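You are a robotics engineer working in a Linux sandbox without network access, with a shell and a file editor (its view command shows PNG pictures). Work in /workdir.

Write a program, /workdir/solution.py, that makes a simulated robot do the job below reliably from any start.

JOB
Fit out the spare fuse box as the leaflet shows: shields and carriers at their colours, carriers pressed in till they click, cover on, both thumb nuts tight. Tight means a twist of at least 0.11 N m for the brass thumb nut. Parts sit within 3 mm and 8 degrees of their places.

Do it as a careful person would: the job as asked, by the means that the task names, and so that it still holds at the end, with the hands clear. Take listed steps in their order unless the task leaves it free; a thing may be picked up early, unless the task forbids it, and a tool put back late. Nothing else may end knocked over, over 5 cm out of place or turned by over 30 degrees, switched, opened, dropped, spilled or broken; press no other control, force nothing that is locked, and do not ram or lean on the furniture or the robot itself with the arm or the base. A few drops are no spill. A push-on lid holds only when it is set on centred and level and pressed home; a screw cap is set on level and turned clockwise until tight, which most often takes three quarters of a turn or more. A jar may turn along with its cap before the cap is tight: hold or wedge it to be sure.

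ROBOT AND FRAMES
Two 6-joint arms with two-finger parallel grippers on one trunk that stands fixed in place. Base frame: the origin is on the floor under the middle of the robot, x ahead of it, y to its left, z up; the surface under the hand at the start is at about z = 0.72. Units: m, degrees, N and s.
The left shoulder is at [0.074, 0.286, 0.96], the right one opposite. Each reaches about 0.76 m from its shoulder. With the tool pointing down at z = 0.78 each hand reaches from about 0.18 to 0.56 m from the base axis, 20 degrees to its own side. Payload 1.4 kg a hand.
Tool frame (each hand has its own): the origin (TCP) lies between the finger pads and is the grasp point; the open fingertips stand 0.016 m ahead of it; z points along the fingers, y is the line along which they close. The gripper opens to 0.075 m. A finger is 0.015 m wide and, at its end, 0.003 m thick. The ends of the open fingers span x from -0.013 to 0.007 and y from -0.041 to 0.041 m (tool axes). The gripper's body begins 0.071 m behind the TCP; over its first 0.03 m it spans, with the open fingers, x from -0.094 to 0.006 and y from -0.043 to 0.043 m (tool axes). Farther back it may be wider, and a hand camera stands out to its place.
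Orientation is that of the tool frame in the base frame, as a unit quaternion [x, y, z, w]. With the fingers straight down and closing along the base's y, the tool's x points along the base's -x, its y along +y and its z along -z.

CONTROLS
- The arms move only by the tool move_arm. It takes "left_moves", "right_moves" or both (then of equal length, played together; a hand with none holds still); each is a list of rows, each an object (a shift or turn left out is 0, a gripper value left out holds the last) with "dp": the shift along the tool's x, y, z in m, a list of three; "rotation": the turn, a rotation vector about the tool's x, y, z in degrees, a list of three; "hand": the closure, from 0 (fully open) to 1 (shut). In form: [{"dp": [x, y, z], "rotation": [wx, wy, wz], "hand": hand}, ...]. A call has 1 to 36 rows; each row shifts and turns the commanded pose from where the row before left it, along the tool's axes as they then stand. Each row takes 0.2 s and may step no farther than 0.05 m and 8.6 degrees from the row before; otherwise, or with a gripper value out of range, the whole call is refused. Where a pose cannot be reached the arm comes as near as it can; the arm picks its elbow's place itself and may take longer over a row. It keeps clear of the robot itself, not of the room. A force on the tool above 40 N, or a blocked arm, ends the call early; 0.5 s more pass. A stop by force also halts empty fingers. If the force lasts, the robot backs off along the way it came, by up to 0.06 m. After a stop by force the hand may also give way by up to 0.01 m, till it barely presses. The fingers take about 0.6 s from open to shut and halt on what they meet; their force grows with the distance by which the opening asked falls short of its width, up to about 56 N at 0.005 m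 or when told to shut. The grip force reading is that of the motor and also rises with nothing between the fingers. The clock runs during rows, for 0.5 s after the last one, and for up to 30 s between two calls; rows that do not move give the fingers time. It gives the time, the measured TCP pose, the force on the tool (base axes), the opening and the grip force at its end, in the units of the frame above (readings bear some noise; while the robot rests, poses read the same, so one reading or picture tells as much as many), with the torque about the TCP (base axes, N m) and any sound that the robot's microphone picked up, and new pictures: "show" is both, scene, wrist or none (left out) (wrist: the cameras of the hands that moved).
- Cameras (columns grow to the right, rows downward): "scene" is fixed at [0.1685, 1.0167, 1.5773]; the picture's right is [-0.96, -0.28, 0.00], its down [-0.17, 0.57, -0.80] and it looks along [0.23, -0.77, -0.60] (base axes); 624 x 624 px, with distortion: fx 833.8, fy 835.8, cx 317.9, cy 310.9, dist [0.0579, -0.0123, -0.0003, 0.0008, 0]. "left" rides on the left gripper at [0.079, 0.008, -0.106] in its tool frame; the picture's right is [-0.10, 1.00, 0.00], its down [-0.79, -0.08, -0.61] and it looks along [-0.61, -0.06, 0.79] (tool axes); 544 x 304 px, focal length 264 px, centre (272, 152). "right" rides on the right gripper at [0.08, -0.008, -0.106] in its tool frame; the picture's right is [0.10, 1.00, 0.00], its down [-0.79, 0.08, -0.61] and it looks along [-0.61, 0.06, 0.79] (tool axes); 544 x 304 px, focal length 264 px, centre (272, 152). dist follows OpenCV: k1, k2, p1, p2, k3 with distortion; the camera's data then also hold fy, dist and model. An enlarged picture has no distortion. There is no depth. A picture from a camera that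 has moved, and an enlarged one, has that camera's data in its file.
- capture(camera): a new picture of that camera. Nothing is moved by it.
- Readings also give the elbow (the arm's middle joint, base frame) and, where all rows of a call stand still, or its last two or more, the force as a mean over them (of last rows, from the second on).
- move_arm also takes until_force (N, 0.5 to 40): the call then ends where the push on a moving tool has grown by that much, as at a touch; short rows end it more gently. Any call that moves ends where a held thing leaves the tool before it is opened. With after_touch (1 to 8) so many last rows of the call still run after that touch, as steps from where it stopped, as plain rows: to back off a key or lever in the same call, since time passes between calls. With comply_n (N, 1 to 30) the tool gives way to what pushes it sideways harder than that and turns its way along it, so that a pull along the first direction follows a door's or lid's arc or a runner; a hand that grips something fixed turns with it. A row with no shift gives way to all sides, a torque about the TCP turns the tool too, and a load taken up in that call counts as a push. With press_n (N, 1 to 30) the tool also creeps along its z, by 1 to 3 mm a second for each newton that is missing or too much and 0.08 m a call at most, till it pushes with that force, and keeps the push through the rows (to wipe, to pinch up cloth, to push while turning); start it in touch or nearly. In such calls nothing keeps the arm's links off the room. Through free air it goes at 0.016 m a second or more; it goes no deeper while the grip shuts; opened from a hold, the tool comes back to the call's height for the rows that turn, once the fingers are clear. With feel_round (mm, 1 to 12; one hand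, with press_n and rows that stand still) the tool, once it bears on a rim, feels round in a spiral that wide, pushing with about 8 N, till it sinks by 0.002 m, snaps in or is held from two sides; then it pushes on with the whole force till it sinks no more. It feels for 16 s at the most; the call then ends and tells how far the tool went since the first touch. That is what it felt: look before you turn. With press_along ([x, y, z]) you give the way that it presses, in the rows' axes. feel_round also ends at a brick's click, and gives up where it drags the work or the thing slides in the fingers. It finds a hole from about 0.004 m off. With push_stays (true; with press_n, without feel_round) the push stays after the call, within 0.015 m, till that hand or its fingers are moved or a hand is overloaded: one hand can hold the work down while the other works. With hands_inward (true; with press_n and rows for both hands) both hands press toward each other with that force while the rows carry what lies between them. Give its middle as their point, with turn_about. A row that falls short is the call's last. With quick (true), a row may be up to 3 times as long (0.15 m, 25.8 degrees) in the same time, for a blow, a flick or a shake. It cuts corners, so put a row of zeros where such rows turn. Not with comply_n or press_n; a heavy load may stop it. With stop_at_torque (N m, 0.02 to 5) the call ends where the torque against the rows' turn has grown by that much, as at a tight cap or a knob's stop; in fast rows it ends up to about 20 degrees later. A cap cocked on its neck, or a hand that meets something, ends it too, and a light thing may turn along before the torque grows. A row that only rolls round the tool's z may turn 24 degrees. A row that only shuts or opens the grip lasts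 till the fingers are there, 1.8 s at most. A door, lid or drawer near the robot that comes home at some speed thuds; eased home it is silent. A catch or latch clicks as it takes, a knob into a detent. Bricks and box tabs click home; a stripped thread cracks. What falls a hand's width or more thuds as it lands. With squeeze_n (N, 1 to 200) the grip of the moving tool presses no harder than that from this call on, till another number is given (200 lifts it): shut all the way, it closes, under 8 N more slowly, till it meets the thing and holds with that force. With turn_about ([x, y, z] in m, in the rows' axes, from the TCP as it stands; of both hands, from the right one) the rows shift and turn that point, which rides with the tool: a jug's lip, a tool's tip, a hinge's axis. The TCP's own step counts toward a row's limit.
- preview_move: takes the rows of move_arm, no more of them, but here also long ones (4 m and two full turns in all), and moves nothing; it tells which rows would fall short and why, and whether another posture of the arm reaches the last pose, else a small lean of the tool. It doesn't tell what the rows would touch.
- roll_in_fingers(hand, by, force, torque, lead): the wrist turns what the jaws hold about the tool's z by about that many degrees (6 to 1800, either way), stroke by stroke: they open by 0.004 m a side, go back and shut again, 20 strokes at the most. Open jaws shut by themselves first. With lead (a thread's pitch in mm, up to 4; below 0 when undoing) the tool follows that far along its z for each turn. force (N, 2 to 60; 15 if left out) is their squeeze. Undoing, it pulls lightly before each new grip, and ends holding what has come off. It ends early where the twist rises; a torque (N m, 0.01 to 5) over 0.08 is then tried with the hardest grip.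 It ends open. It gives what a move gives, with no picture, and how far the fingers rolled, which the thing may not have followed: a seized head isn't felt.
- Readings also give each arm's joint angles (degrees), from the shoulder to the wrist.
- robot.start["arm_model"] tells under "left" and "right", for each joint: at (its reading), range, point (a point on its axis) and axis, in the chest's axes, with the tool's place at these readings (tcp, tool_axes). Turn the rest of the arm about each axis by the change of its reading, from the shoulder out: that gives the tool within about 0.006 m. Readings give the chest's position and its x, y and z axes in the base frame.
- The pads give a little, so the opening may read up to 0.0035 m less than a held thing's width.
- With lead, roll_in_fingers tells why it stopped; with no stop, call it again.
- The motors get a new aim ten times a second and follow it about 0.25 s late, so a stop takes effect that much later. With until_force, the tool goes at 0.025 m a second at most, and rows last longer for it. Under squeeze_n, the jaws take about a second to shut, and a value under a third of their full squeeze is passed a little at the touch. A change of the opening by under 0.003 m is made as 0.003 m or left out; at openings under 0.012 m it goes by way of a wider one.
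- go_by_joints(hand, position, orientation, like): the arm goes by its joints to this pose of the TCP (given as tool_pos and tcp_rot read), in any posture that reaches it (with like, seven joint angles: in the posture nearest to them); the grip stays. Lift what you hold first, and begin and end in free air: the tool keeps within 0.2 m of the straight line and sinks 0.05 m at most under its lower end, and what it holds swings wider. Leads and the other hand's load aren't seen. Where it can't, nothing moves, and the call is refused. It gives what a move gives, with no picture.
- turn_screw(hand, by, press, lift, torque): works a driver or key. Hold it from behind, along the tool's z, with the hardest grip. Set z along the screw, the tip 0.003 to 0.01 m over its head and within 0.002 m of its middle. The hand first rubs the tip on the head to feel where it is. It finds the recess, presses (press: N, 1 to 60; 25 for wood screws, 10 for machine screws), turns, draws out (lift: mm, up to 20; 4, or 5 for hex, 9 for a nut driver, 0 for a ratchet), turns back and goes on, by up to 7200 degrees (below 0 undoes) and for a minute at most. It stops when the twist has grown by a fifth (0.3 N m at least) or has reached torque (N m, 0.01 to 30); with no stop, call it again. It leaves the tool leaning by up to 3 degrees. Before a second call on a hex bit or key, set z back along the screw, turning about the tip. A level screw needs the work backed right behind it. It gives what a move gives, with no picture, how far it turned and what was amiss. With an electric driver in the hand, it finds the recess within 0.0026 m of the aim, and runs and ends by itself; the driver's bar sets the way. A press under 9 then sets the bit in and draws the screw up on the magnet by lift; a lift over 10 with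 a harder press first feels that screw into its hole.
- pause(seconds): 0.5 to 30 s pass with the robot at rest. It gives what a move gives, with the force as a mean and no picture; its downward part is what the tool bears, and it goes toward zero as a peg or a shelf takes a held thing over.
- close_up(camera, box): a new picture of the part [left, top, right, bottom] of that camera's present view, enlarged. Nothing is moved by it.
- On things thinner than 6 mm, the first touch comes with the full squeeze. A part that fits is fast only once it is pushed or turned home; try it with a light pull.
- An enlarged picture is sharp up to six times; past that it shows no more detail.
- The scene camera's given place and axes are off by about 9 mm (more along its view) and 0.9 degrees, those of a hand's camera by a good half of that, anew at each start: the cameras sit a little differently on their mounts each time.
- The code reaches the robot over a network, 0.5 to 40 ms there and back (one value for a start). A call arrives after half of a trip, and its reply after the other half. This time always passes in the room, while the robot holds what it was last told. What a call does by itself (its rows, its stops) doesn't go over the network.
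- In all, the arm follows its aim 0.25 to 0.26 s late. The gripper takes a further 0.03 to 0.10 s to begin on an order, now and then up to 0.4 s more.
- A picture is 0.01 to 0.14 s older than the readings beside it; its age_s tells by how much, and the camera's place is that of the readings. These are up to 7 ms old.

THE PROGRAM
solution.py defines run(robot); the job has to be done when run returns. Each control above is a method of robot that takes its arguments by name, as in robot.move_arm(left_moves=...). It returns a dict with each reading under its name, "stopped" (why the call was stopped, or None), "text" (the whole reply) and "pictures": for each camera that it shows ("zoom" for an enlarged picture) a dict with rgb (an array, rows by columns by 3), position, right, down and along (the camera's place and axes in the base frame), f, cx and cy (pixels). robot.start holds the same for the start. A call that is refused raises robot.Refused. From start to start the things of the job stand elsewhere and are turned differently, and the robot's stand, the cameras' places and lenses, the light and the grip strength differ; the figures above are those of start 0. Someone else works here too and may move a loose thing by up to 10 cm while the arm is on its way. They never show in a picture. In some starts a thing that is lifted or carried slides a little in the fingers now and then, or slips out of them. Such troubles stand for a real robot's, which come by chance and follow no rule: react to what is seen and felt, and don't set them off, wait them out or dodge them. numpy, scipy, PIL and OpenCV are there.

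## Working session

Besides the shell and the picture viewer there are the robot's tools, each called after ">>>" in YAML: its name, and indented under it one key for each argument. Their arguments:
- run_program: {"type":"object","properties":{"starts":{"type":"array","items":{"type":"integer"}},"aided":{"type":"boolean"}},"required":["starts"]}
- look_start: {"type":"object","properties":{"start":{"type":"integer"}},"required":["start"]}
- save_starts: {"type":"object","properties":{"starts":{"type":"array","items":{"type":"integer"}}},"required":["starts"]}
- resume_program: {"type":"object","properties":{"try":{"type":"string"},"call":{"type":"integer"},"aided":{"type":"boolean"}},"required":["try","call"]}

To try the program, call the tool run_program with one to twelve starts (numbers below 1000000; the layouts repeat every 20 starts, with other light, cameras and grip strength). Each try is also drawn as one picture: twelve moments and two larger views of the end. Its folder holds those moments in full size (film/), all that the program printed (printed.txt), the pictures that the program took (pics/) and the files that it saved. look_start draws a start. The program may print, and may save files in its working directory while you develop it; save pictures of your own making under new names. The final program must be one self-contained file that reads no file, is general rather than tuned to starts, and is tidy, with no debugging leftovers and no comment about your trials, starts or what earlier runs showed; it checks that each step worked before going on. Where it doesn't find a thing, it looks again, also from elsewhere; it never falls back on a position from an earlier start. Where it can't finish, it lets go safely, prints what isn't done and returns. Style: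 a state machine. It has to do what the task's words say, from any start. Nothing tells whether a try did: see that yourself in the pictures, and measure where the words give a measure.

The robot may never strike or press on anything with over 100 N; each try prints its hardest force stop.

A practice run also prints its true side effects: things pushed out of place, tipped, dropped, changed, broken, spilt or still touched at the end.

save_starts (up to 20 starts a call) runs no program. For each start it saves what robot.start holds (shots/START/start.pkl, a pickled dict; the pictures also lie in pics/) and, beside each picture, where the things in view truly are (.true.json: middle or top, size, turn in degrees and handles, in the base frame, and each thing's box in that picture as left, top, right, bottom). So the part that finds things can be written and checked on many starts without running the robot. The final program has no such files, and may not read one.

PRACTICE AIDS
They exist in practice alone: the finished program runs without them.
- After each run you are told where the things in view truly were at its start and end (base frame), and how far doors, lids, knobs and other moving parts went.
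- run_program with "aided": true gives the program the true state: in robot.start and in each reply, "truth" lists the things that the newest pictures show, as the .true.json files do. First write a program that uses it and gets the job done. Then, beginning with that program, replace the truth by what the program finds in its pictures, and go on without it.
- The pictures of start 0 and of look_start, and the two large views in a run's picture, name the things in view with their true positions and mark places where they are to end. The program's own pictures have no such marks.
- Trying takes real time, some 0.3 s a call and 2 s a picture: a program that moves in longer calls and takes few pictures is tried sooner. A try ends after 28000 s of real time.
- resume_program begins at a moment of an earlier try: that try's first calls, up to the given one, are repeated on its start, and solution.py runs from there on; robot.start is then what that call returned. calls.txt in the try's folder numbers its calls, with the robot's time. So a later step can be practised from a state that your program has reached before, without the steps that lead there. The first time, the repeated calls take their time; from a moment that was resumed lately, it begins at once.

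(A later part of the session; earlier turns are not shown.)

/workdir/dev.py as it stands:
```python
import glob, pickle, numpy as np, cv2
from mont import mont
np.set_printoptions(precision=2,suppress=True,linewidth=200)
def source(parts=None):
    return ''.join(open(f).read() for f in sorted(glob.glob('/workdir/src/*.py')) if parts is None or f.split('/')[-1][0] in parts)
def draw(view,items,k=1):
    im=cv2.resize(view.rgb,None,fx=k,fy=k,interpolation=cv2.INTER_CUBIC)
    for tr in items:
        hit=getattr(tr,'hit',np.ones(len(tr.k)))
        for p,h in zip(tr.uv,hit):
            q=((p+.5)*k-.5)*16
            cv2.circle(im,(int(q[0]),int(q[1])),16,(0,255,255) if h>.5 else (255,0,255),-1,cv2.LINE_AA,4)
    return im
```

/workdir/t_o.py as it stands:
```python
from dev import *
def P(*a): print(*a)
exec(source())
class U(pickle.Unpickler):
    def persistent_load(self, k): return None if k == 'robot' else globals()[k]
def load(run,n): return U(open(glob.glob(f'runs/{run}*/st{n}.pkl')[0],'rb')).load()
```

>>> run_program:
  starts: [104,114,115,116,117,118,119,120,121,123,126,131]

```text
start 104: the program ran to its end; ended at 1394 s after 956 calls; force stops 0; side effects: none; picture: runs/040_start104/film.png
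truly, at the start (base frame, m): six-way fuse base middle [0.448, -0.03, 0.755], turned -90.0 degrees; green fuse shield middle [0.39, 0.276, 0.73], turned -24.0 degrees; red fuse shield middle [0.321, 0.343, 0.73], turned -91.0 degrees; yellow fuse shield middle [0.405, 0.202, 0.73], turned -91.0 degrees; blue fuse shield middle [0.319, 0.203, 0.73], turned -91.0 degrees; white fuse shield middle [0.407, 0.342, 0.73], turned -91.0 degrees; white fuse shield middle [0.32, 0.273, 0.73], turned -91.0 degrees; fuse cover middle [0.5, 0.271, 0.75], turned -91.0 degrees; green fuse carrier middle [0.341, -0.394, 0.745], turned -92.0 degrees; red fuse carrier middle [0.431, -0.257, 0.745], turned -92.0 degrees; yellow fuse carrier middle [0.345, -0.254, 0.745], turned -92.0 degrees; blue fuse carrier middle [0.48, -0.339, 0.734], turned 47.0 degrees; white fuse carrier middle [0.343, -0.324, 0.745], turned -92.0 degrees; white fuse carrier middle [0.427, -0.397, 0.745], turned -92.0 degrees; brass thumb nut middle [0.527, -0.3, 0.73], turned 75.0 degrees; brass thumb nut middle [0.514, -0.369, 0.73], turned -92.0 degrees
truly, at the end (base frame, m): six-way fuse base middle [0.45, -0.03, 0.755], turned -91.0 degrees; fuse cover middle [0.451, -0.005, 0.766], turned -91.0 degrees; brass thumb nut middle [0.449, -0.111, 0.787], turned 52.0 degrees; brass thumb nut middle [0.452, 0.101, 0.787], turned -92.0 degrees; fuse carrier tray middle [0.437, -0.327, 0.731], turned -92.0 degrees; fuse shield tray middle [0.412, 0.272, 0.728], turned -91.0 degrees
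fit: the blue carrier does not go into the rack
fit: the blue carrier does not go into the rack
fit: the blue carrier does not go into the rack

start 114: the program ran to its end; ended at 1330 s after 876 calls; force stops 0; side effects: none; picture: runs/040_start114/film.png
truly, at the start (base frame, m): six-way fuse base middle [0.422, 0.177, 0.755], turned -96.0 degrees; green fuse shield middle [0.407, 0.495, 0.73], turned -9.0 degrees; red fuse shield middle [0.338, 0.554, 0.73], turned -87.0 degrees; yellow fuse shield middle [0.432, 0.42, 0.73], turned -87.0 degrees; blue fuse shield middle [0.346, 0.415, 0.73], turned -87.0 degrees; white fuse shield middle [0.423, 0.559, 0.73], turned -87.0 degrees; white fuse shield middle [0.342, 0.485, 0.73], turned -87.0 degrees; fuse cover middle [0.521, 0.495, 0.75], turned -87.0 degrees; green fuse carrier middle [0.333, -0.189, 0.745], turned -95.0 degrees; red fuse carrier middle [0.431, -0.058, 0.745], turned -95.0 degrees; yellow fuse carrier middle [0.346, -0.05, 0.745], turned -95.0 degrees; blue fuse carrier middle [0.474, -0.148, 0.734], turned -37.0 degrees; white fuse carrier middle [0.339, -0.12, 0.745], turned -95.0 degrees; white fuse carrier middle [0.419, -0.197, 0.745], turned -95.0 degrees; brass thumb nut middle [0.514, -0.095, 0.73], turned -95.0 degrees; brass thumb nut middle [0.518, -0.171, 0.73], turned -105.0 degrees
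truly, at the end (base frame, m): six-way fuse base middle [0.423, 0.177, 0.755], turned -97.0 degrees; fuse cover middle [0.426, 0.202, 0.766], turned -97.0 degrees; brass thumb nut middle [0.438, 0.307, 0.787], turned -44.0 degrees; brass thumb nut middle [0.414, 0.097, 0.787], turned -85.0 degrees; fuse shield tray middle [0.434, 0.49, 0.728], turned -87.0 degrees; fuse carrier tray middle [0.431, -0.128, 0.731], turned -95.0 degrees
fit: the blue carrier does not go into the rack

start 115: the program ran to its end; ended at 1258 s after 849 calls; force stops 0; side effects: none; picture: runs/040_start115/film.png
truly, at the start (base frame, m): six-way fuse base middle [0.449, 0.123, 0.755], turned -86.0 degrees; green fuse shield middle [0.491, 0.41, 0.73], turned -87.0 degrees; red fuse shield middle [0.393, 0.497, 0.73], turned -83.0 degrees; yellow fuse shield middle [0.496, 0.369, 0.73], turned -83.0 degrees; blue fuse shield middle [0.411, 0.358, 0.73], turned -83.0 degrees; white fuse shield middle [0.479, 0.508, 0.73], turned -83.0 degrees; white fuse shield middle [0.402, 0.428, 0.73], turned -83.0 degrees; fuse cover middle [0.581, 0.45, 0.75], turned -83.0 degrees; green fuse carrier middle [0.396, -0.255, 0.745], turned -90.0 degrees; red fuse carrier middle [0.482, -0.115, 0.745], turned -90.0 degrees; yellow fuse carrier middle [0.396, -0.115, 0.745], turned -90.0 degrees; blue fuse carrier middle [0.482, -0.185, 0.745], turned -90.0 degrees; white fuse carrier middle [0.396, -0.185, 0.745], turned -90.0 degrees; white fuse carrier middle [0.482, -0.255, 0.745], turned -90.0 degrees; brass thumb nut middle [0.568, -0.145, 0.73], turned -90.0 degrees; brass thumb nut middle [0.568, -0.225, 0.73], turned -90.0 degrees
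truly, at the end (base frame, m): six-way fuse base middle [0.45, 0.124, 0.755], turned -86.0 degrees; fuse cover middle [0.449, 0.148, 0.766], turned -86.0 degrees; brass thumb nut middle [0.441, 0.254, 0.787], turned -91.0 degrees; brass thumb nut middle [0.456, 0.043, 0.787], turned -97.0 degrees; fuse shield tray middle [0.493, 0.439, 0.728], turned -83.0 degrees; fuse carrier tray middle [0.489, -0.185, 0.731], turned -90.0 degrees

start 116: the program ran to its end; ended at 1180 s after 780 calls; force stops 0; side effects: none; picture: runs/040_start116/film.png
truly, at the start (base frame, m): six-way fuse base middle [0.469, 0.002, 0.755], turned -91.0 degrees; green fuse shield middle [0.482, 0.323, 0.73], turned -93.0 degrees; red fuse shield middle [0.399, 0.397, 0.73], turned -93.0 degrees; yellow fuse shield middle [0.478, 0.253, 0.73], turned -93.0 degrees; blue fuse shield middle [0.392, 0.258, 0.73], turned -93.0 degrees; white fuse shield middle [0.485, 0.393, 0.73], turned -93.0 degrees; white fuse shield middle [0.396, 0.327, 0.73], turned -93.0 degrees; fuse cover middle [0.575, 0.319, 0.75], turned -93.0 degrees; green fuse carrier middle [0.396, -0.355, 0.745], turned -90.0 degrees; red fuse carrier middle [0.482, -0.215, 0.745], turned -90.0 degrees; yellow fuse carrier middle [0.396, -0.215, 0.745], turned -90.0 degrees; blue fuse carrier middle [0.482, -0.285, 0.745], turned -90.0 degrees; white fuse carrier middle [0.396, -0.285, 0.745], turned -90.0 degrees; white fuse carrier middle [0.482, -0.355, 0.745], turned -90.0 degrees; brass thumb nut middle [0.568, -0.245, 0.73], turned -90.0 degrees; brass thumb nut middle [0.568, -0.325, 0.73], turned -90.0 degrees
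truly, at the end (base frame, m): six-way fuse base middle [0.471, 0.002, 0.755], turned -91.0 degrees; fuse cover middle [0.472, 0.027, 0.766], turned -91.0 degrees; brass thumb nut middle [0.469, -0.079, 0.787], turned -111.0 degrees; brass thumb nut middle [0.474, 0.133, 0.787], turned -86.0 degrees; fuse shield tray middle [0.488, 0.323, 0.728], turned -93.0 degrees; fuse carrier tray middle [0.488, -0.285, 0.731], turned -90.0 degrees

start 117: the program ran to its end; ended at 1211 s after 802 calls; force stops 0; side effects: none; picture: runs/040_start117/film.png
truly, at the start (base frame, m): six-way fuse base middle [0.47, 0.007, 0.755], turned -95.0 degrees; green fuse shield middle [0.487, 0.349, 0.73], turned -60.0 degrees; red fuse shield middle [0.411, 0.409, 0.73], turned -93.0 degrees; yellow fuse shield middle [0.49, 0.265, 0.73], turned -93.0 degrees; blue fuse shield middle [0.404, 0.269, 0.73], turned -93.0 degrees; white fuse shield middle [0.497, 0.404, 0.73], turned -93.0 degrees; white fuse shield middle [0.408, 0.339, 0.73], turned -93.0 degrees; fuse cover middle [0.587, 0.33, 0.75], turned -93.0 degrees; green fuse carrier middle [0.396, -0.355, 0.745], turned -90.0 degrees; red fuse carrier middle [0.482, -0.215, 0.745], turned -90.0 degrees; yellow fuse carrier middle [0.396, -0.215, 0.745], turned -90.0 degrees; blue fuse carrier middle [0.482, -0.285, 0.745], turned -90.0 degrees; white fuse carrier middle [0.396, -0.285, 0.745], turned -90.0 degrees; white fuse carrier middle [0.482, -0.355, 0.745], turned -90.0 degrees; brass thumb nut middle [0.562, -0.221, 0.73], turned 167.0 degrees; brass thumb nut middle [0.568, -0.325, 0.73], turned -90.0 degrees
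truly, at the end (base frame, m): six-way fuse base middle [0.471, 0.008, 0.755], turned -95.0 degrees; fuse cover middle [0.473, 0.032, 0.766], turned -95.0 degrees; brass thumb nut middle [0.482, 0.138, 0.787], turned 173.0 degrees; brass thumb nut middle [0.464, -0.073, 0.787], turned -103.0 degrees; fuse shield tray middle [0.499, 0.334, 0.728], turned -93.0 degrees; fuse carrier tray middle [0.488, -0.285, 0.731], turned -90.0 degrees

start 118: the program ran to its end; ended at 1269 s after 818 calls; force stops 0; side effects: none; picture: runs/040_start118/film.png
truly, at the start (base frame, m): six-way fuse base middle [0.458, 0.058, 0.755], turned -94.0 degrees; green fuse shield middle [0.47, 0.385, 0.73], turned -89.0 degrees; red fuse shield middle [0.383, 0.453, 0.73], turned -89.0 degrees; yellow fuse shield middle [0.471, 0.315, 0.73], turned -89.0 degrees; blue fuse shield middle [0.385, 0.313, 0.73], turned -89.0 degrees; white fuse shield middle [0.469, 0.455, 0.73], turned -89.0 degrees; white fuse shield middle [0.384, 0.383, 0.73], turned -89.0 degrees; fuse cover middle [0.564, 0.386, 0.75], turned -89.0 degrees; green fuse carrier middle [0.396, -0.305, 0.745], turned -90.0 degrees; red fuse carrier middle [0.482, -0.165, 0.745], turned -90.0 degrees; yellow fuse carrier middle [0.396, -0.165, 0.745], turned -90.0 degrees; blue fuse carrier middle [0.482, -0.235, 0.745], turned -90.0 degrees; white fuse carrier middle [0.396, -0.235, 0.745], turned -90.0 degrees; white fuse carrier middle [0.482, -0.305, 0.745], turned -90.0 degrees; brass thumb nut middle [0.56, -0.218, 0.73], turned -45.0 degrees; brass thumb nut middle [0.568, -0.275, 0.73], turned -90.0 degrees
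truly, at the end (base frame, m): six-way fuse base middle [0.459, 0.057, 0.755], turned -94.0 degrees; fuse cover middle [0.462, 0.082, 0.766], turned -94.0 degrees; brass thumb nut middle [0.454, -0.024, 0.787], turned -58.0 degrees; brass thumb nut middle [0.468, 0.188, 0.787], turned -93.0 degrees; fuse shield tray middle [0.476, 0.385, 0.728], turned -89.0 degrees; fuse carrier tray middle [0.488, -0.235, 0.731], turned -90.0 degrees

start 119: the program ran to its end; ended at 1206 s after 814 calls; force stops 0; side effects: none; picture: runs/040_start119/film.png
truly, at the start (base frame, m): six-way fuse base middle [0.473, 0.006, 0.755], turned -87.0 degrees; green fuse shield middle [0.472, 0.328, 0.73], turned -92.0 degrees; red fuse shield middle [0.388, 0.4, 0.73], turned -92.0 degrees; yellow fuse shield middle [0.469, 0.258, 0.73], turned -92.0 degrees; blue fuse shield middle [0.384, 0.261, 0.73], turned -92.0 degrees; white fuse shield middle [0.474, 0.398, 0.73], turned -92.0 degrees; white fuse shield middle [0.386, 0.33, 0.73], turned -92.0 degrees; fuse cover middle [0.566, 0.324, 0.75], turned -92.0 degrees; green fuse carrier middle [0.396, -0.355, 0.745], turned -90.0 degrees; red fuse carrier middle [0.482, -0.215, 0.745], turned -90.0 degrees; yellow fuse carrier middle [0.396, -0.215, 0.745], turned -90.0 degrees; blue fuse carrier middle [0.482, -0.285, 0.745], turned -90.0 degrees; white fuse carrier middle [0.396, -0.285, 0.745], turned -90.0 degrees; white fuse carrier middle [0.482, -0.355, 0.745], turned -90.0 degrees; brass thumb nut middle [0.559, -0.239, 0.73], turned 87.0 degrees; brass thumb nut middle [0.568, -0.325, 0.73], turned -90.0 degrees
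truly, at the end (base frame, m): six-way fuse base middle [0.474, 0.007, 0.755], turned -87.0 degrees; fuse cover middle [0.474, 0.032, 0.766], turned -87.0 degrees; brass thumb nut middle [0.479, -0.074, 0.787], turned 77.0 degrees; brass thumb nut middle [0.468, 0.137, 0.787], turned -106.0 degrees; fuse carrier tray middle [0.488, -0.285, 0.731], turned -90.0 degrees; fuse shield tray middle [0.478, 0.327, 0.728], turned -92.0 degrees
check: the cream cover does not sit well

start 120: the program ran to its end; ended at 1184 s after 771 calls; force stops 0; side effects: none; picture: runs/040_start120/film.png
truly, at the start (base frame, m): six-way fuse base middle [0.458, -0.039, 0.755], turned -93.0 degrees; green fuse shield middle [0.462, 0.261, 0.73], turned -15.0 degrees; red fuse shield middle [0.384, 0.347, 0.73], turned -89.0 degrees; yellow fuse shield middle [0.473, 0.208, 0.73], turned -89.0 degrees; blue fuse shield middle [0.387, 0.207, 0.73], turned -89.0 degrees; white fuse shield middle [0.47, 0.348, 0.73], turned -89.0 degrees; white fuse shield middle [0.385, 0.277, 0.73], turned -89.0 degrees; fuse cover middle [0.565, 0.28, 0.75], turned -89.0 degrees; green fuse carrier middle [0.396, -0.405, 0.745], turned -90.0 degrees; red fuse carrier middle [0.482, -0.265, 0.745], turned -90.0 degrees; yellow fuse carrier middle [0.396, -0.265, 0.745], turned -90.0 degrees; blue fuse carrier middle [0.482, -0.335, 0.745], turned -90.0 degrees; white fuse carrier middle [0.396, -0.335, 0.745], turned -90.0 degrees; white fuse carrier middle [0.482, -0.405, 0.745], turned -90.0 degrees; brass thumb nut middle [0.539, -0.269, 0.73], turned -51.0 degrees; brass thumb nut middle [0.568, -0.375, 0.73], turned -90.0 degrees
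truly, at the end (base frame, m): six-way fuse base middle [0.461, -0.039, 0.755], turned -94.0 degrees; fuse cover middle [0.463, -0.014, 0.766], turned -94.0 degrees; brass thumb nut middle [0.456, -0.12, 0.787], turned -28.0 degrees; brass thumb nut middle [0.469, 0.092, 0.787], turned -92.0 degrees; fuse carrier tray middle [0.488, -0.335, 0.731], turned -90.0 degrees; fuse shield tray middle [0.477, 0.279, 0.728], turned -89.0 degrees
pick: stopped in row 6 (right hand): the held thing left the tool; the commanded pose is now the measured one
the brass nut has slipped out of the fingers

start 121: the program ran to its end; ended at 1415 s after 917 calls; force stops 0; side effects: none; picture: runs/040_start121/film.png
truly, at the start (base frame, m): six-way fuse base middle [0.477, 0.122, 0.755], turned -90.0 degrees; green fuse shield middle [0.499, 0.416, 0.73], turned -99.0 degrees; red fuse shield middle [0.396, 0.5, 0.73], turned -90.0 degrees; yellow fuse shield middle [0.482, 0.36, 0.73], turned -90.0 degrees; blue fuse shield middle [0.396, 0.36, 0.73], turned -90.0 degrees; white fuse shield middle [0.482, 0.5, 0.73], turned -90.0 degrees; white fuse shield middle [0.396, 0.43, 0.73], turned -90.0 degrees; fuse cover middle [0.576, 0.43, 0.75], turned -90.0 degrees; green fuse carrier middle [0.396, -0.255, 0.745], turned -90.0 degrees; red fuse carrier middle [0.482, -0.115, 0.745], turned -90.0 degrees; yellow fuse carrier middle [0.396, -0.115, 0.745], turned -90.0 degrees; blue fuse carrier middle [0.482, -0.185, 0.745], turned -90.0 degrees; white fuse carrier middle [0.396, -0.185, 0.745], turned -90.0 degrees; white fuse carrier middle [0.482, -0.255, 0.745], turned -90.0 degrees; brass thumb nut middle [0.571, -0.169, 0.73], turned -26.0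 degrees; brass thumb nut middle [0.568, -0.225, 0.73], turned -90.0 degrees
truly, at the end (base frame, m): six-way fuse base middle [0.48, 0.122, 0.755], turned -90.0 degrees; fuse cover middle [0.48, 0.147, 0.766], turned -90.0 degrees; brass thumb nut middle [0.48, 0.253, 0.787], turned 18.0 degrees; brass thumb nut middle [0.48, 0.041, 0.787], turned -98.0 degrees; fuse shield tray middle [0.488, 0.429, 0.728], turned -90.0 degrees; fuse carrier tray middle [0.488, -0.185, 0.731], turned -90.0 degrees
fit: stopped in row 16 (left hand): the held thing left the tool; the commanded pose is now the measured one
the green shield has slipped out of the fingers
fit: stopped in row 7 (left hand): the held thing left the tool; the commanded pose is now the measured one
the cream cover has slipped out of the fingers

start 123: the program ran to its end; ended at 1160 s after 782 calls; force stops 0; side effects: none; picture: runs/040_start123/film.png
truly, at the start (base frame, m): six-way fuse base middle [0.448, 0.018, 0.755], turned -79.0 degrees; green fuse shield middle [0.459, 0.331, 0.73], turned -93.0 degrees; red fuse shield middle [0.378, 0.406, 0.73], turned -93.0 degrees; yellow fuse shield middle [0.455, 0.261, 0.73], turned -93.0 degrees; blue fuse shield middle [0.369, 0.266, 0.73], turned -93.0 degrees; white fuse shield middle [0.463, 0.401, 0.73], turned -93.0 degrees; white fuse shield middle [0.373, 0.336, 0.73], turned -93.0 degrees; fuse cover middle [0.553, 0.325, 0.75], turned -93.0 degrees; green fuse carrier middle [0.396, -0.355, 0.745], turned -90.0 degrees; red fuse carrier middle [0.482, -0.215, 0.745], turned -90.0 degrees; yellow fuse carrier middle [0.396, -0.215, 0.745], turned -90.0 degrees; blue fuse carrier middle [0.482, -0.285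, 0.745], turned -90.0 degrees; white fuse carrier middle [0.396, -0.285, 0.745], turned -90.0 degrees; white fuse carrier middle [0.482, -0.355, 0.745], turned -90.0 degrees; brass thumb nut middle [0.574, -0.216, 0.73], turned 23.0 degrees; brass thumb nut middle [0.568, -0.325, 0.73], turned -90.0 degrees
truly, at the end (base frame, m): six-way fuse base middle [0.45, 0.018, 0.755], turned -80.0 degrees; fuse cover middle [0.446, 0.042, 0.766], turned -80.0 degrees; brass thumb nut middle [0.426, 0.147, 0.787], turned 27.0 degrees; brass thumb nut middle [0.464, -0.062, 0.787], turned -90.0 degrees; fuse shield tray middle [0.465, 0.331, 0.728], turned -93.0 degrees; fuse carrier tray middle [0.488, -0.285, 0.731], turned -90.0 degrees
fit: the yellow shield does not go into its pocket

start 126: the program ran to its end; ended at 1188 s after 783 calls; force stops 0; side effects: none; picture: runs/040_start126/film.png
truly, at the start (base frame, m): six-way fuse base middle [0.467, 0.015, 0.755], turned -84.0 degrees; green fuse shield middle [0.478, 0.332, 0.73], turned -93.0 degrees; red fuse shield middle [0.396, 0.406, 0.73], turned -93.0 degrees; yellow fuse shield middle [0.474, 0.262, 0.73], turned -93.0 degrees; blue fuse shield middle [0.388, 0.267, 0.73], turned -93.0 degrees; white fuse shield middle [0.482, 0.402, 0.73], turned -93.0 degrees; white fuse shield middle [0.392, 0.337, 0.73], turned -93.0 degrees; fuse cover middle [0.572, 0.327, 0.75], turned -93.0 degrees; green fuse carrier middle [0.404, -0.362, 0.745], turned -87.0 degrees; red fuse carrier middle [0.483, -0.217, 0.745], turned -87.0 degrees; yellow fuse carrier middle [0.397, -0.222, 0.745], turned -87.0 degrees; blue fuse carrier middle [0.532, -0.303, 0.734], turned 4.0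 degrees; white fuse carrier middle [0.4, -0.292, 0.745], turned -87.0 degrees; white fuse carrier middle [0.49, -0.357, 0.745], turned -87.0 degrees; brass thumb nut middle [0.561, -0.208, 0.73], turned -37.0 degrees; brass thumb nut middle [0.574, -0.323, 0.73], turned -87.0 degrees
truly, at the end (base frame, m): six-way fuse base middle [0.468, 0.015, 0.755], turned -83.0 degrees; fuse cover middle [0.465, 0.04, 0.766], turned -83.0 degrees; brass thumb nut middle [0.561, -0.208, 0.73], turned -37.0 degrees; brass thumb nut middle [0.452, 0.145, 0.787], turned -69.0 degrees; fuse carrier tray middle [0.493, -0.287, 0.731], turned -87.0 degrees; fuse shield tray middle [0.484, 0.332, 0.728], turned -93.0 degrees
check: the white shield in way 1 does not sit well
check: the base is not clearly seen
tighten: the base is not clearly seen
tighten: the base is not clearly seen
tighten: the base is not clearly seen
tighten: the base is not clearly seen
tighten: the base is not clearly seen
tighten: the base is not clearly seen
tighten: the base is not clearly seen
tighten: the base is not clearly seen
tighten: the base is not clearly seen
tighten: the base is not clearly seen
tighten: the base is not clearly seen
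not done: the brass nut
not done: the brass nut

start 131: the program ran to its end; ended at 1382 s after 902 calls; force stops 0; side effects: none; picture: runs/040_start131/film.png
truly, at the start (base frame, m): six-way fuse base middle [0.505, 0.074, 0.755], turned -98.0 degrees; green fuse shield middle [0.505, 0.4, 0.73], turned 154.0 degrees; red fuse shield middle [0.448, 0.456, 0.73], turned -91.0 degrees; yellow fuse shield middle [0.531, 0.314, 0.73], turned -91.0 degrees; blue fuse shield middle [0.445, 0.316, 0.73], turned -91.0 degrees; white fuse shield middle [0.534, 0.454, 0.73], turned -91.0 degrees; white fuse shield middle [0.446, 0.386, 0.73], turned -91.0 degrees; fuse cover middle [0.626, 0.382, 0.75], turned -91.0 degrees; green fuse carrier middle [0.452, -0.313, 0.745], turned -86.0 degrees; red fuse carrier middle [0.529, -0.168, 0.745], turned -86.0 degrees; yellow fuse carrier middle [0.443, -0.173, 0.745], turned -86.0 degrees; blue fuse carrier middle [0.534, -0.238, 0.745], turned -86.0 degrees; white fuse carrier middle [0.448, -0.243, 0.745], turned -86.0 degrees; white fuse carrier middle [0.538, -0.308, 0.745], turned -86.0 degrees; brass thumb nut middle [0.578, -0.164, 0.73], turned 6.0 degrees; brass thumb nut middle [0.622, -0.272, 0.73], turned -86.0 degrees
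truly, at the end (base frame, m): six-way fuse base middle [0.508, 0.074, 0.755], turned -97.0 degrees; fuse cover middle [0.511, 0.098, 0.766], turned -97.0 degrees; brass thumb nut middle [0.524, 0.204, 0.787], turned 40.0 degrees; brass thumb nut middle [0.498, -0.006, 0.787], turned -55.0 degrees; fuse shield tray middle [0.538, 0.384, 0.728], turned -91.0 degrees; fuse carrier tray middle [0.54, -0.237, 0.731], turned -86.0 degrees
```

```bash
cd /workdir; awk '/^== cream/{p=1} p' runs/040_start126/log.txt | cut -c1-150 | grep -v -e '   off' -e '   see' | head -120; ls runs/040_start126
```

```text
== cream cover -> cream cover left 1.3 180 20 0
# pick 756.1
   base 0.74 4 492 [ 0.2  -0.92 -0.51  0.   -0.32  0.07]
   gap 0.0493 0.048 43.7
   held 0.81 [ 0.2  -0.    0.12 -0.03  0.02  0.04] 0
# fit 780.6
   held 0.81 [-0.18 -0.45  0.06  0.25  0.19  0.23] 0
  holes [ 0.  0. 40.] [ 0.  0. 40.] [ 0.59  0.26 37.65] [ 0.32  0.25 39.01]
  holes [ 0.  0. 24.] [ 0.  0. 30.] [-0.71  1.64 19.77] [-0.56  1.53 26.74]
   held 0.82 [ 0.04  0.29 -0.03 -0.16 -0.   -0.15] 0
  holes [ 0.  0. 17.] [ 0.   0.  22.5] [-1.31  0.63 14.47] [-0.46  0.54 20.73]
  holes [0. 0. 3.] [ 0.   0.  15.5] [-1.82  0.5   2.76] [-1.17  0.17 14.51]
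  holes [0 0 1] [ 0.  0. 17.] [-0.14 -0.38  1.68] [ 0.02 -0.86 15.93]
  holes [0 0 1] [0. 0. 3.] [1.71 0.92 1.98] [0.78 0.9  4.71]
  holes [ 0  0 -5] [ 0  0 -5] [-0.07 -0.61  0.94] [ 0.64 -0.61  1.53]
# check 804.9
   base 0.76 4 339 [-1.12 -0.65  0.7  -0.66  0.42 -0.52]
  sits cream cover 0.82 0.82 [ 0.81 -0.34  0.05  0.05 -0.4  -0.03] [ 0.94 -0.43  0.27  0.22 -0.84  0.08]
# choose 807.4
@ call 533
== brass nut -> brass nut right 3.6 0 28 0
# pick 807.4
   gap 0.0188 0.02 42.2
   held 0.81 [ 0.1  -0.02 -0.02 -0.21  0.27 -0.  ] 0
# fit 831.1
   held 0.83 [ 0.24 -0.21 -0.02 -0.18 -0.24  0.  ] 0
   base 0.77 1 276 [ 3.43  2.58 -1.68  1.19 -0.93  0.17]
# check 845.6
   base 0.80 1 263 [ 0.76  0.52  2.15 -0.11  0.14 -0.14]
# choose 845.6
@ call 556
== brass nut -> brass nut left 0.6 0 10 0
# pick 845.6
   gap 0.0182 0.02 43.4
   held 0.81 [ 4.59 -0.22 -3.93 -0.02 -3.5  -0.  ] 0
# fit 865.9
   held 0.78 [ 0.24 -0.01 -0.26  0.15 -0.1   0.  ] 0
   base 0.78 1 458 [-4.28 -0.68 -1.76 -0.65  0.73  0.04]
   held 0.79 [-1.93  0.14  0.93 -0.23  1.64  0.  ] 0
   base 0.81 1 495 [-1.02 -0.29 -1.1   0.04 -0.31  0.34]
  nut [0. 0.] [0. 0.] [ 0.91 -0.33  5.5 ] [-0.03 -0.22  6.99] True 8.0
# tighten 879.8
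   base 0.86 1 106 [-0.61  0.17  0.04 -0.23 -0.36 -0.39]
  stroke 0 80 -120 [0.04]
   base 0.86 1 92 [-0.79 -0.55  1.45 -0.23 -0.9  -0.02]
  stroke 1 80 -120 [0.05]
   base 0.82 1 95 [ 0.64  0.28  0.72  0.16 -1.59  0.28]
  stroke 2 80 -120 [0.02 0.03]
   base 0.79 1 95 [-0.05  0.21  0.53  0.15 -1.36 -0.02]
  stroke 3 80 -120 [0.06 0.07 0.03 0.06 0.07 0.05 0.05 0.07 0.05]
   base 0.79 1 94 [-0.07  0.19  0.34  0.13 -0.95  0.07]
  stroke 4 80 -120 [0.03 0.07 0.06 0.05 0.08 0.1  0.06 0.   0.02]
   base 0.77 1 96 [ 0.84  1.16  0.64  0.05 -1.78  0.38]
  stroke 5 80 -120 [0.05 0.04 0.06 0.05 0.09 0.08 0.09 0.04 0.07]
   base 0.77 1 95 [-0.8  -0.38  0.01  0.14 -0.83 -0.19]
  stroke 6 80 -120 [0.08 0.05 0.06 0.08 0.06 0.07 0.07 0.05 0.06]
   base 0.76 2 96 [ 0.17 -0.02  0.02  0.2  -1.05 -0.  ]
  stroke 7 80 -120 [0.04 0.04 0.08 0.03 0.06 0.04 0.05 0.09 0.05]
   base 0.75 3 104 [ 0.25  0.91  0.08  0.33 -1.17  0.32]
  stroke 8 80 -120 [0.08 0.05 0.08 0.05 0.09 0.1  0.06 0.03 0.05]
   base 0.72 3 106 [ 0.22  0.88 -0.05  0.21 -0.99  0.16]
  stroke 9 80 -120 [0.05 0.05 0.06 0.06 0.06 0.06 0.06 0.04 0.07]
   base 0.68 3 103 [ 0.9   0.6   0.14  0.03 -1.09  0.38]
  stroke 10 80 -120 [0.05 0.05 0.05 0.09 0.06 0.04 0.27 0.28]
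# check 1092.7
   base 0.48 3 578 [-1.01 -2.07  1.85 -0.62  1.09 -0.72]
!! the base is not clearly seen
# recover 1092.7
# choose 1096.3
@ call 727
# tighten 1096.3
   base 0.54 3 121 [-1.66 -4.19  5.83 -0.97  2.1  -1.17]
!! the base is not clearly seen
# recover 1105.8
# choose 1109.3
@ call 732
# tighten 1109.3
   base 0.54 3 123 [-0.85 -2.89  6.18 -1.2   2.16 -1.12]
!! the base is not clearly seen
# recover 1113.5
# choose 1116.9
@ call 737
# tighten 1116.9
   base 0.54 3 125 [-0.9  -3.5   6.52 -0.88  1.62 -1.03]
!! the base is not clearly seen
# recover 1120.4
# choose 1124.0
@ call 742
# tighten 1124.0
   base 0.53 3 121 [-1.29 -4.12  5.83 -0.41  1.61 -1.  ]
!! the base is not clearly seen
# recover 1127.7
# choose 1131.2
@ call 747
# tighten 1131.2
   base 0.52 3 120 [-0.41 -3.17  5.73 -0.59  1.77 -0.91]
!! the base is not clearly seen
# recover 1134.8
# choose 1138.3
@ call 752
# tighten 1138.3
   base 0.52 3 119 [-0.69 -3.86  5.57 -0.42  1.64 -0.92]
!! the base is not clearly seen
# recover 1142.0
# choose 1145.5
@ call 757
# tighten 1145.5
   base 0.52 3 119 [-1.26 -3.83  4.82 -0.51  2.63 -0.99]
!! the base is not clearly seen
# recover 1149.1
# choose 1152.6
@ call 762
# tighten 1152.6
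   base 0.52 3 119 [-0.46 -2.81  5.4  -0.71  2.11 -0.91]
!! the base is not clearly seen
# recover 1156.3
# choose 1159.8
@ call 767
# tighten 1159.8
   base 0.54 3 124 [-0.69 -3.07  6.03 -0.92  1.96 -1.  ]
calls.txt
film
film.png
log.pkl
log.txt
mov.pkl
pics
printed.txt
solution.py
st111.pkl
st138.pkl
st166.pkl
st192.pkl
st218.pkl
st249.pkl
st309.pkl
st346.pkl
st379.pkl
st405.pkl
st43.pkl
st438.pkl
st471.pkl
st504.pkl
st533.pkl
st556.pkl
st727.pkl
st732.pkl
st737.pkl
st742.pkl
st747.pkl
st752.pkl
st757.pkl
st762.pkl
st767.pkl
st772.pkl
st777.pkl
st782.pkl
st84.pkl
```

View /workdir/runs/040_start126/film.png

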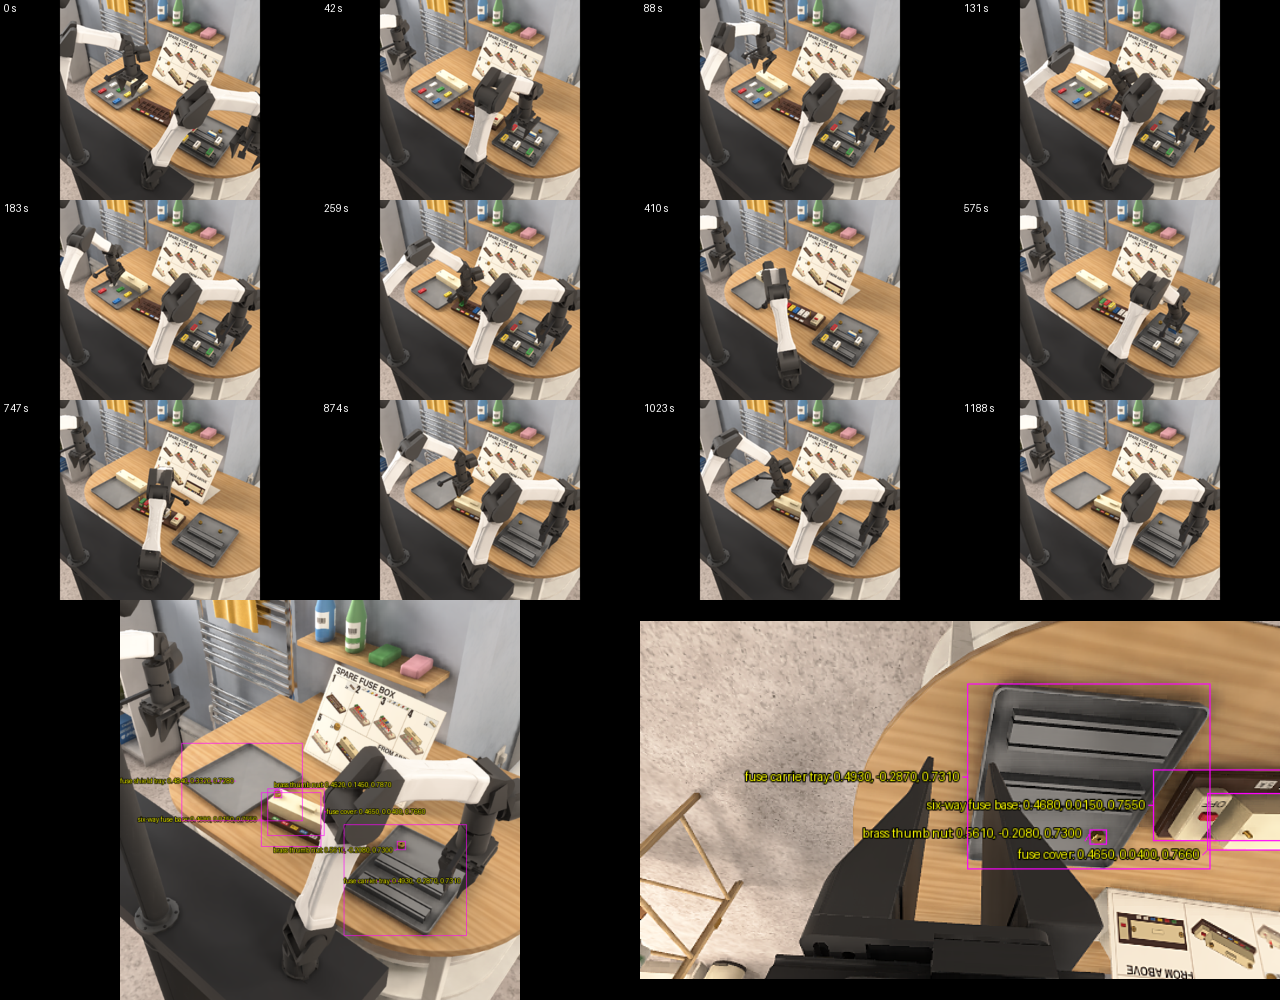

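```bash
cd /workdir && cat src/a_geom.py | sed -n 1,108p; awk '/^== blue carrier/{p=1} /^== white carrier/{p=0} p' runs/040_start104/log.txt | grep -v -e '   off' -e '   see' -e '   held 0.[78]' | cut -c1-110 | head -130
```

```text
import functools
import itertools

import cv2
import numpy as np
from scipy.spatial import ConvexHull
from scipy.spatial.transform import Rotation

MM = 0.001
X, Y, Z = np.eye(3)


# ---------------------------------------------------------------- poses (4 x 4)

def rot(axis, degrees):
    return cv2.Rodrigues(np.asarray(axis, float) * np.radians(degrees))[0]


def rotvec(R):
    return Rotation.from_matrix(R).as_rotvec()


def pose(p=(0, 0, 0), R=None):
    T = np.eye(4)
    T[:3, 3] = p
    if R is not None:
        T[:3, :3] = R
    return T


def shift(x=0.0, y=0.0, z=0.0):
    return pose((x, y, z))


def turn(axis, degrees):
    return pose(R=rot(axis, degrees))


def inv(T):
    return pose(-T[:3, :3].T @ T[:3, 3], T[:3, :3].T)


def apply(T, P):
    return np.asarray(P) @ T[:3, :3].T + T[:3, 3]


def twist(d):
    """The pose for a small step: three shifts, then a rotation vector."""
    return pose(d[:3], cv2.Rodrigues(np.array(d[3:], float))[0])


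def untwist(T):
    return np.r_[T[:3, 3], rotvec(T[:3, :3])]


def lever(offset):
    """Turns a twist about one point into the twist of a point so far from it."""
    L = np.eye(6)
    L[:3, 3:] = np.cross(offset, np.eye(3))
    return L


def spread(mm, degrees):
    """Standard deviations of a twist."""
    return np.r_[np.ones(3) * mm * MM, np.radians(np.ones(3) * degrees)]


def yaw_of(T):
    return np.degrees(np.arctan2(T[1, 0] - T[0, 1], T[0, 0] + T[1, 1]))


def tilt_of(T):
    return np.degrees(np.arccos(np.clip(T[2, 2], -1, 1)))


def flat(x, y, z, yaw):
    return pose((x, y, z), rot(Z, yaw))


def wrap(degrees, period=360):
    return (degrees + period / 2) % period - period / 2


def levelled(T, z=None):
    return flat(T[0, 3], T[1, 3], T[2, 3] if z is None else z, yaw_of(T))


def square(R):
    """The rotation nearest to a matrix of rounded axes."""
    return Rotation.from_matrix(R).as_matrix()


def norm(v):
    return np.linalg.norm(v, axis=-1)


def unit(v):
    return v / (norm(v)[..., None] + 1e-12)


def corners(lo, hi):
    return np.array(list(itertools.product(*zip(lo, hi))), float)


def dots(a, b):
    return np.einsum('ij,ij->i', a, b)


== blue carrier -> rack right 15.4 90 20 -30
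# pick 461.0
   gap 0.0431 0.044 40.0
# fit 475.9
   rack 0.84 212 [-1.82  0.   -1.89 -0.31  0.05 -0.48]
  rack -2.8732477383755257 22.55816276194134 12.468259725874127
   rack 0.83 197 [ 0.09 -0.   -0.06  0.21  0.1   0.31]
  rack -1.6456968972712362 5.990352700119775 12.468259725874127
   rack 0.81 185 [ 0.14 -0.    0.44  0.01 -0.02  0.07]
  rack 0.5542259370389004 -3.622971232103438 12.468259725874127
   rack 0.73 175 [ 0.82 -1.18 -0.38 -0.05  0.15 -0.26]
  rack 0.3342565596987149 -6.028166713677332 12.468259725874127
   rack 0.79 155 [ 0.14 -0.    0.    0.07  0.13  0.03]
  rack 0.41877186698599167 -6.163379627466629 12.468259725874127
   rack 0.78 155 [ 0.07 -0.    0.09  0.17  0.02 -0.04]
  rack 0.46097325792315197 -6.441085176827579 12.468259725874127
   rack 0.77 155 [ 0.05  0.   -0.15 -0.06  0.13  0.04]
  rack 0.4726764609662014 -6.223314927428667 12.468259725874127
   rack 0.78 152 [ 0.21  0.   -0.17  0.01  0.1   0.19]
  rack 0.4826544261235593 -6.111227281236279 12.468259725874127
   rack 0.78 155 [-0.29  0.    0.14  0.09  0.04 -0.25]
  rack 0.4850350177864437 -6.297629162145802 12.468259725874127
   rack 0.79 154 [ 0.11 -0.   -0.34  0.04  0.28  0.15]
  rack 0.4700638762144256 -6.072413799975595 12.468259725874127
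   rack 0.79 162 [-0.17 -0.   -0.05  0.21  0.09 -0.11]
  rack 0.5317001484839594 -6.242521586576792 12.468259725874127
   rack 0.79 160 [-0.13  0.    0.27  0.03  0.15  0.09]
  rack 0.5243627470391876 -6.104270906454581 12.468259725874127
   rack 0.80 163 [ 0.21  0.   -0.06 -0.01  0.11 -0.1 ]
  rack 0.5518980729970251 -6.090452058284651 12.468259725874127
   rack 0.80 166 [-0.18 -0.   -0.24 -0.2  -0.03  0.09]
  rack 0.46714335881003466 -5.415549963850798 12.468259725874127
!! the blue carrier does not go into the rack
# recover 517.5
# replan 520.6
== blue carrier --> rack 2.8618767045304874
# fit 520.6
   rack 0.83 221 [-0.52  0.    0.01 -0.12 -0.16 -0.25]
  rack -2.758834977752285 22.9477117330739 12.527272319881922
   rack 0.82 195 [ 0.14  0.    0.35 -0.15 -0.05  0.18]
  rack -2.441019148314276 5.654875426947595 12.527272319881922
   rack 0.79 189 [ 0.36  0.    0.43 -0.01 -0.16  0.15]
  rack 0.2337205259644122 -3.303571478329194 12.527272319881922
   rack 0.79 177 [ 0.78 -0.   -1.07 -0.06 -0.05 -0.11]
  rack 0.3698944278379217 -4.662803985263848 12.527272319881922
   rack 0.79 179 [ 0.01  0.   -0.22  0.1  -0.1   0.  ]
  rack 0.3483865911099105 -4.648128865078441 12.527272319881922
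   rack 0.79 174 [-0.1  -0.    0.05  0.08 -0.15  0.03]
  rack 0.3393901614424042 -4.906369379468829 12.527272319881922
   rack 0.80 175 [ 0.12 -0.    0.27  0.06  0.06 -0.09]
  rack 0.4072991266179958 -4.9154662614192 12.527272319881922
   rack 0.80 171 [ 0.23  0.   -0.07 -0.05 -0.14  0.1 ]
  rack 0.3310233114922162 -5.00745229672359 12.527272319881922
   rack 0.80 174 [-0.17  0.    0.11  0.05  0.13 -0.08]
  rack 0.44184566259360747 -5.016761439007226 12.527272319881922
   rack 0.80 172 [-0.05 -0.   -0.15 -0.01 -0.12 -0.04]
  rack 0.3422204893618409 -4.944619249185 12.527272319881922
   rack 0.80 174 [ 0.    0.   -0.05 -0.03  0.07 -0.01]
  rack 0.40566865779891315 -4.920648793859849 12.527272319881922
   rack 0.80 174 [ 0.05 -0.   -0.19  0.06 -0.01  0.04]
  rack 0.42478026820613657 -4.993134854487517 12.527272319881922
   rack 0.80 171 [ 0.22  0.    0.13  0.01 -0.09 -0.02]
  rack 0.3664249656893806 -4.945515124143244 12.527272319881922
   rack 0.80 174 [-0.16  0.    0.09 -0.03 -0.   -0.04]
  rack 0.37501190204147705 -4.982689888862376 12.527272319881922
!! the blue carrier does not go into the rack
# recover 557.8
# replan 560.9
== blue carrier --> rack 2.8654484006806316
# fit 560.9
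   rack 0.83 214 [-0.86 -0.    1.25 -0.1   0.01 -0.11]
  rack -2.041293304984807 20.184538362478822 12.4886359281825
   rack 0.83 193 [-0.12  0.   -0.67 -0.19  0.07  0.02]
  rack -2.492015055773574 6.342511237095758 12.4886359281825
   rack 0.80 182 [ 0.14 -0.    0.39  0.01 -0.28  0.2 ]
  rack 0.18612424103056766 -3.356170768940354 12.4886359281825
   rack 0.80 177 [ 1.15 -0.   -0.8   0.09  0.02  0.06]
  rack 0.4208816793674545 -4.89625620977924 12.4886359281825
   rack 0.80 176 [-0.05 -0.   -0.08  0.05 -0.01  0.  ]
  rack 0.4393216546074732 -4.958852627708168 12.4886359281825
   rack 0.81 174 [ 0.13 -0.   -0.17  0.03 -0.02 -0.  ]
  rack 0.3664504135672065 -4.893405213695875 12.4886359281825
   rack 0.81 177 [-0.18  0.    0.13 -0.03  0.08 -0.05]
  rack 0.381801063823874 -4.91710272683715 12.4886359281825
   rack 0.80 176 [ 0.12 -0.    0.03 -0.09  0.06  0.01]
  rack 0.3862561719940124 -4.919987833431439 12.4886359281825
   rack 0.81 173 [-0.11  0.   -0.17  0.06  0.01  0.05]
  rack 0.3694339891783652 -4.837356257837964 12.4886359281825
   rack 0.80 172 [ 0.14  0.    0.01  0.14 -0.06  0.04]
  rack 0.38858500559240067 -4.992414897005788 12.4886359281825
   rack 0.81 175 [ 0.18  0.    0.    0.01  0.13 -0.11]
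  rack 0.4284850112556802 -4.982147547245687 12.4886359281825
   rack 0.80 173 [ 0.01 -0.    0.05 -0.03 -0.04  0.09]
  rack 0.41527713070731537 -4.897834682565229 12.4886359281825
   rack 0.81 173 [ 0.04 -0.   -0.04 -0.02 -0.    0.01]
  rack 0.3924201813118922 -4.922035292453471 12.4886359281825
   rack 0.80 173 [ 0.    0.    0.03  0.05 -0.02  0.  ]
  rack 0.4379570872844588 -4.952664594475573 12.4886359281825
!! the blue carrier does not go into the rack
# recover 598.0
# replan 601.1
== blue carrier --> table 1.339582941706929
# fit 601.1
# check 616.1
# choose 619.9
@ call 469
# search 619.9
# choose 622.8
@ call 471
# search 622.8
# choose 629.3
@ call 473
== blue carrier -> rack right 8.8 90 35 20
# pick 629.3
# choose 642.5
@ call 482
# search 642.5
# choose 647.9
@ call 484
== blue carrier -> rack right 15.8 90 20 30
# pick 647.9
   gap 0.0434 0.044 40.3
# fit 662.7
   rack 0.83 289 [ 1.16  4.25  3.38 -0.58 -0.7   0.19]
  rack -6.212435349340797 16.831990902143612 12.470843021632225
   rack 0.80 323 [-0.03  0.71 -0.06 -0.31 -0.48 -0.02]
  rack -2.0486020745961975 5.783455614101519 12.470843021632225
   rack 0.81 313 [ 0.01 -0.    0.49  0.01 -0.5  -0.21]
  rack 0.3483779068985581 -4.8258407219192945 12.470843021632225
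   rack 0.80 294 [-0.2   0.   -0.27 -0.15 -0.2   0.15]
```

```bash
cd /workdir && cat > t1.py <<'E'
from t_o import *
import t_o
for s in ('104','114'):
  L=pickle.load(open(f'runs/040_start{s}/log.pkl','rb'))
  print(s,len(L))
  out=[(i,L[i]['zoom'],(L[i]['camera'][:3,3]*1000).round().astype(int).tolist(),round(L[i]['gap']*1000)) for i in range(len(L)) if 42<L[i]['gap']*1000<45]
  print(out[:8],out[-8:],len(out))
E
python3 t1.py; awk '/^== blue carrier/{p=1} /^== white carrier/{p=0} p' runs/040_start114/log.txt | grep -v -e '   off' -e '   see' -e '   held 0.[78]' -e '   rack 0' -e '   base' | cut -c1-110 | head -50;  awk '/^== blue carrier/{p=1} /^== white carrier/{p=0} p' runs/040_start104/log.txt | grep -v -e '   off' -e '   held 0.[78]' -e '   rack 0' -e '   base' | cut -c1-110 | sed -n '62,130p'
```

```text
104 393
[(156, True, [387, -415, 846], 43), (157, True, [424, -262, 933], 43), (158, False, [424, -262, 933], 43), (159, True, [424, -255, 916], 43), (160, False, [424, -255, 916], 43), (161, True, [432, -256, 907], 43), (162, False, [432, -256, 907], 43), (163, True, [428, -258, 904], 43)] [(253, True, [440, -321, 929], 43), (254, False, [440, -321, 929], 43), (255, True, [440, -321, 917], 43), (256, False, [440, -321, 917], 43), (257, True, [446, -317, 907], 43), (258, False, [446, -317, 907], 43), (259, True, [440, -317, 900], 43), (260, False, [440, -317, 900], 43)] 94
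114 347
[(162, True, [371, -91, 844], 43), (163, True, [326, -203, 921], 43), (164, False, [326, -203, 921], 43), (165, True, [328, -203, 905], 43), (166, False, [328, -203, 905], 43), (167, True, [325, -202, 905], 43), (168, False, [325, -202, 905], 43), (169, True, [337, -203, 901], 43)] [(242, True, [400, -10, 820], 43), (243, False, [400, -10, 820], 43), (244, True, [405, 7, 842], 43), (245, False, [405, 7, 842], 43), (246, True, [407, -6, 820], 43), (247, False, [407, -6, 820], 43), (248, True, [403, 7, 843], 43), (249, False, [403, 7, 843], 43)] 54
== blue carrier -> rack right 6.5 90 20 -30
# pick 451.1
   gap 0.0432 0.044 40.8
# fit 470.4
  rack -1.365786111822176 19.734995277055027 12.474356279479775
  rack -0.36628021868243305 4.032054381709965 12.474356279479775
  rack -6.268173996129531 2.3048477087865282 12.474356279479775
  rack 8.07244920781706 -0.6205689892463048 12.474356279479775
  rack -5.548871210685655 -0.38510660097016564 12.474356279479775
  rack -5.071658856730305 -0.5073951168863139 12.474356279479775
  rack -5.841887622198157 -0.3759460752374641 12.474356279479775
  rack -3.605274160819868 -0.6842969657518995 12.474356279479775
  rack -4.14137985407032 -0.7256968474930008 12.474356279479775
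  rack -5.012300876297365 -0.6066079479712487 12.474356279479775
  rack -2.6300668285432476 -0.6041845643903719 12.474356279479775
  rack -3.884124742294557 -0.5891039894796585 12.474356279479775
  rack -4.8013962065947675 -0.6412396308594602 12.474356279479775
  rack -4.264685099489578 -0.8891583731701138 12.474356279479775
!! the blue carrier does not go into the rack
# recover 538.9
# replan 542.1
== blue carrier --> rack 2.887624616840329
# fit 542.1
  rack -2.4810314805908655 23.88515965036517 12.48767567373972
  rack 2.40934797660606 5.443454733135643 12.48767567373972
  rack -3.2725219185578345 4.657290222791572 12.48767567373972
  rack 0.34120964112067304 -4.4269933451126215 12.48767567373972
  rack 0.4309868200467995 -12.269314150335433 12.48767567373972
# check 558.5
# choose 565.1
@ call 397
== blue carrier -> blue carrier in way 3 left 2.5 0 35 -1
# pick 565.1
   gap 0.0192 0.02 41.2
# fit 585.5
  blade hover [-2.36 -1.36 13.26] [11.96  2.69  0.24]
  blade hover [-4.17  0.51  4.46] [11.84  0.56 -0.  ]
  blade sweep [-1.16  2.53 -4.75] [12.16  1.05 -0.77]
   held 0.66 [-0.93  0.05  0.3  -0.01  0.91  0.07] 0
  blade upright [-2.32  3.29 -8.43] [0.36 1.14 0.33]
  push 5 
  push 9 
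  push 13 
  push 17 
  push 21 
  push 25 snap
# check 625.1
  sits blue carrier 0.83 0.83 [-0.17  0.11  0.    0.03  0.1   0.38] [-0.49  0.18  0.14  0.19  0.41  0.41]
# choose 625.1
@ call 432
# replan 601.1
== blue carrier --> table 1.339582941706929
# fit 601.1
# check 616.1
# choose 619.9
@ call 469
# search 619.9
# choose 622.8
@ call 471
# search 622.8
# choose 629.3
@ call 473
== blue carrier -> rack right 8.8 90 35 20
# pick 629.3
   see blue carrier 0.77 [-0.02 -0.56  0.9   1.56 -0.53  0.84]
   see blue carrier 0.78 [-0.45  0.53  0.41  0.67 -1.32  0.6 ]
   see blue carrier 0.00 [0. 0. 0. 0. 0. 0.]
# choose 642.5
@ call 482
# search 642.5
# choose 647.9
@ call 484
== blue carrier -> rack right 15.8 90 20 30
# pick 647.9
   see blue carrier 0.78 [-3.11  6.06  1.75 -0.19 -1.79  0.96]
   see blue carrier 0.74 [-2.15 -0.28 -1.8   0.08  0.69 -0.21]
   see blue carrier 0.69 [-0.89 -0.08 -0.32 -0.6   0.23 -0.35]
   gap 0.0434 0.044 40.3
# fit 662.7
  rack -6.212435349340797 16.831990902143612 12.470843021632225
  rack -2.0486020745961975 5.783455614101519 12.470843021632225
  rack 0.3483779068985581 -4.8258407219192945 12.470843021632225
  rack 0.08687715994117753 -12.514569990250887 12.470843021632225
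# check 682.4
# choose 688.7
@ call 510
== blue carrier -> blue carrier in way 3 right 0.1 0 10 -1
# pick 688.7
   see blue carrier 0.84 [-0.84  2.13  0.57  0.1   1.55  0.37]
   see blue carrier 0.83 [ 0.05  1.44 -1.36  0.24  0.07  0.14]
   see blue carrier 0.83 [-0.05 -0.18 -0.74  0.06 -1.92  0.1 ]
   gap 0.019 0.02 40.0
# fit 701.5
  blade hover [-6.94 -0.25 21.05] [12.28  0.45  0.56]
  blade hover [-4.76 -0.18  5.24] [11.9   0.18  0.13]
  blade sweep [ 2.01 -1.29 -0.64] [11.62  0.42  0.03]
  blade upright [-2.32  4.59 -4.44] [ 0.59  2.51 -0.3 ]
  push 5 
  push 9 
  push 13 
  push 17 
  push 21 snap
# check 739.1
  sits blue carrier 0.75 0.79 [ 0.11 -1.11  0.07  0.02  0.   -0.71] [-1.56 -1.17  2.02  0.2   2.55 -0.59]
# choose 739.1
@ call 544
```

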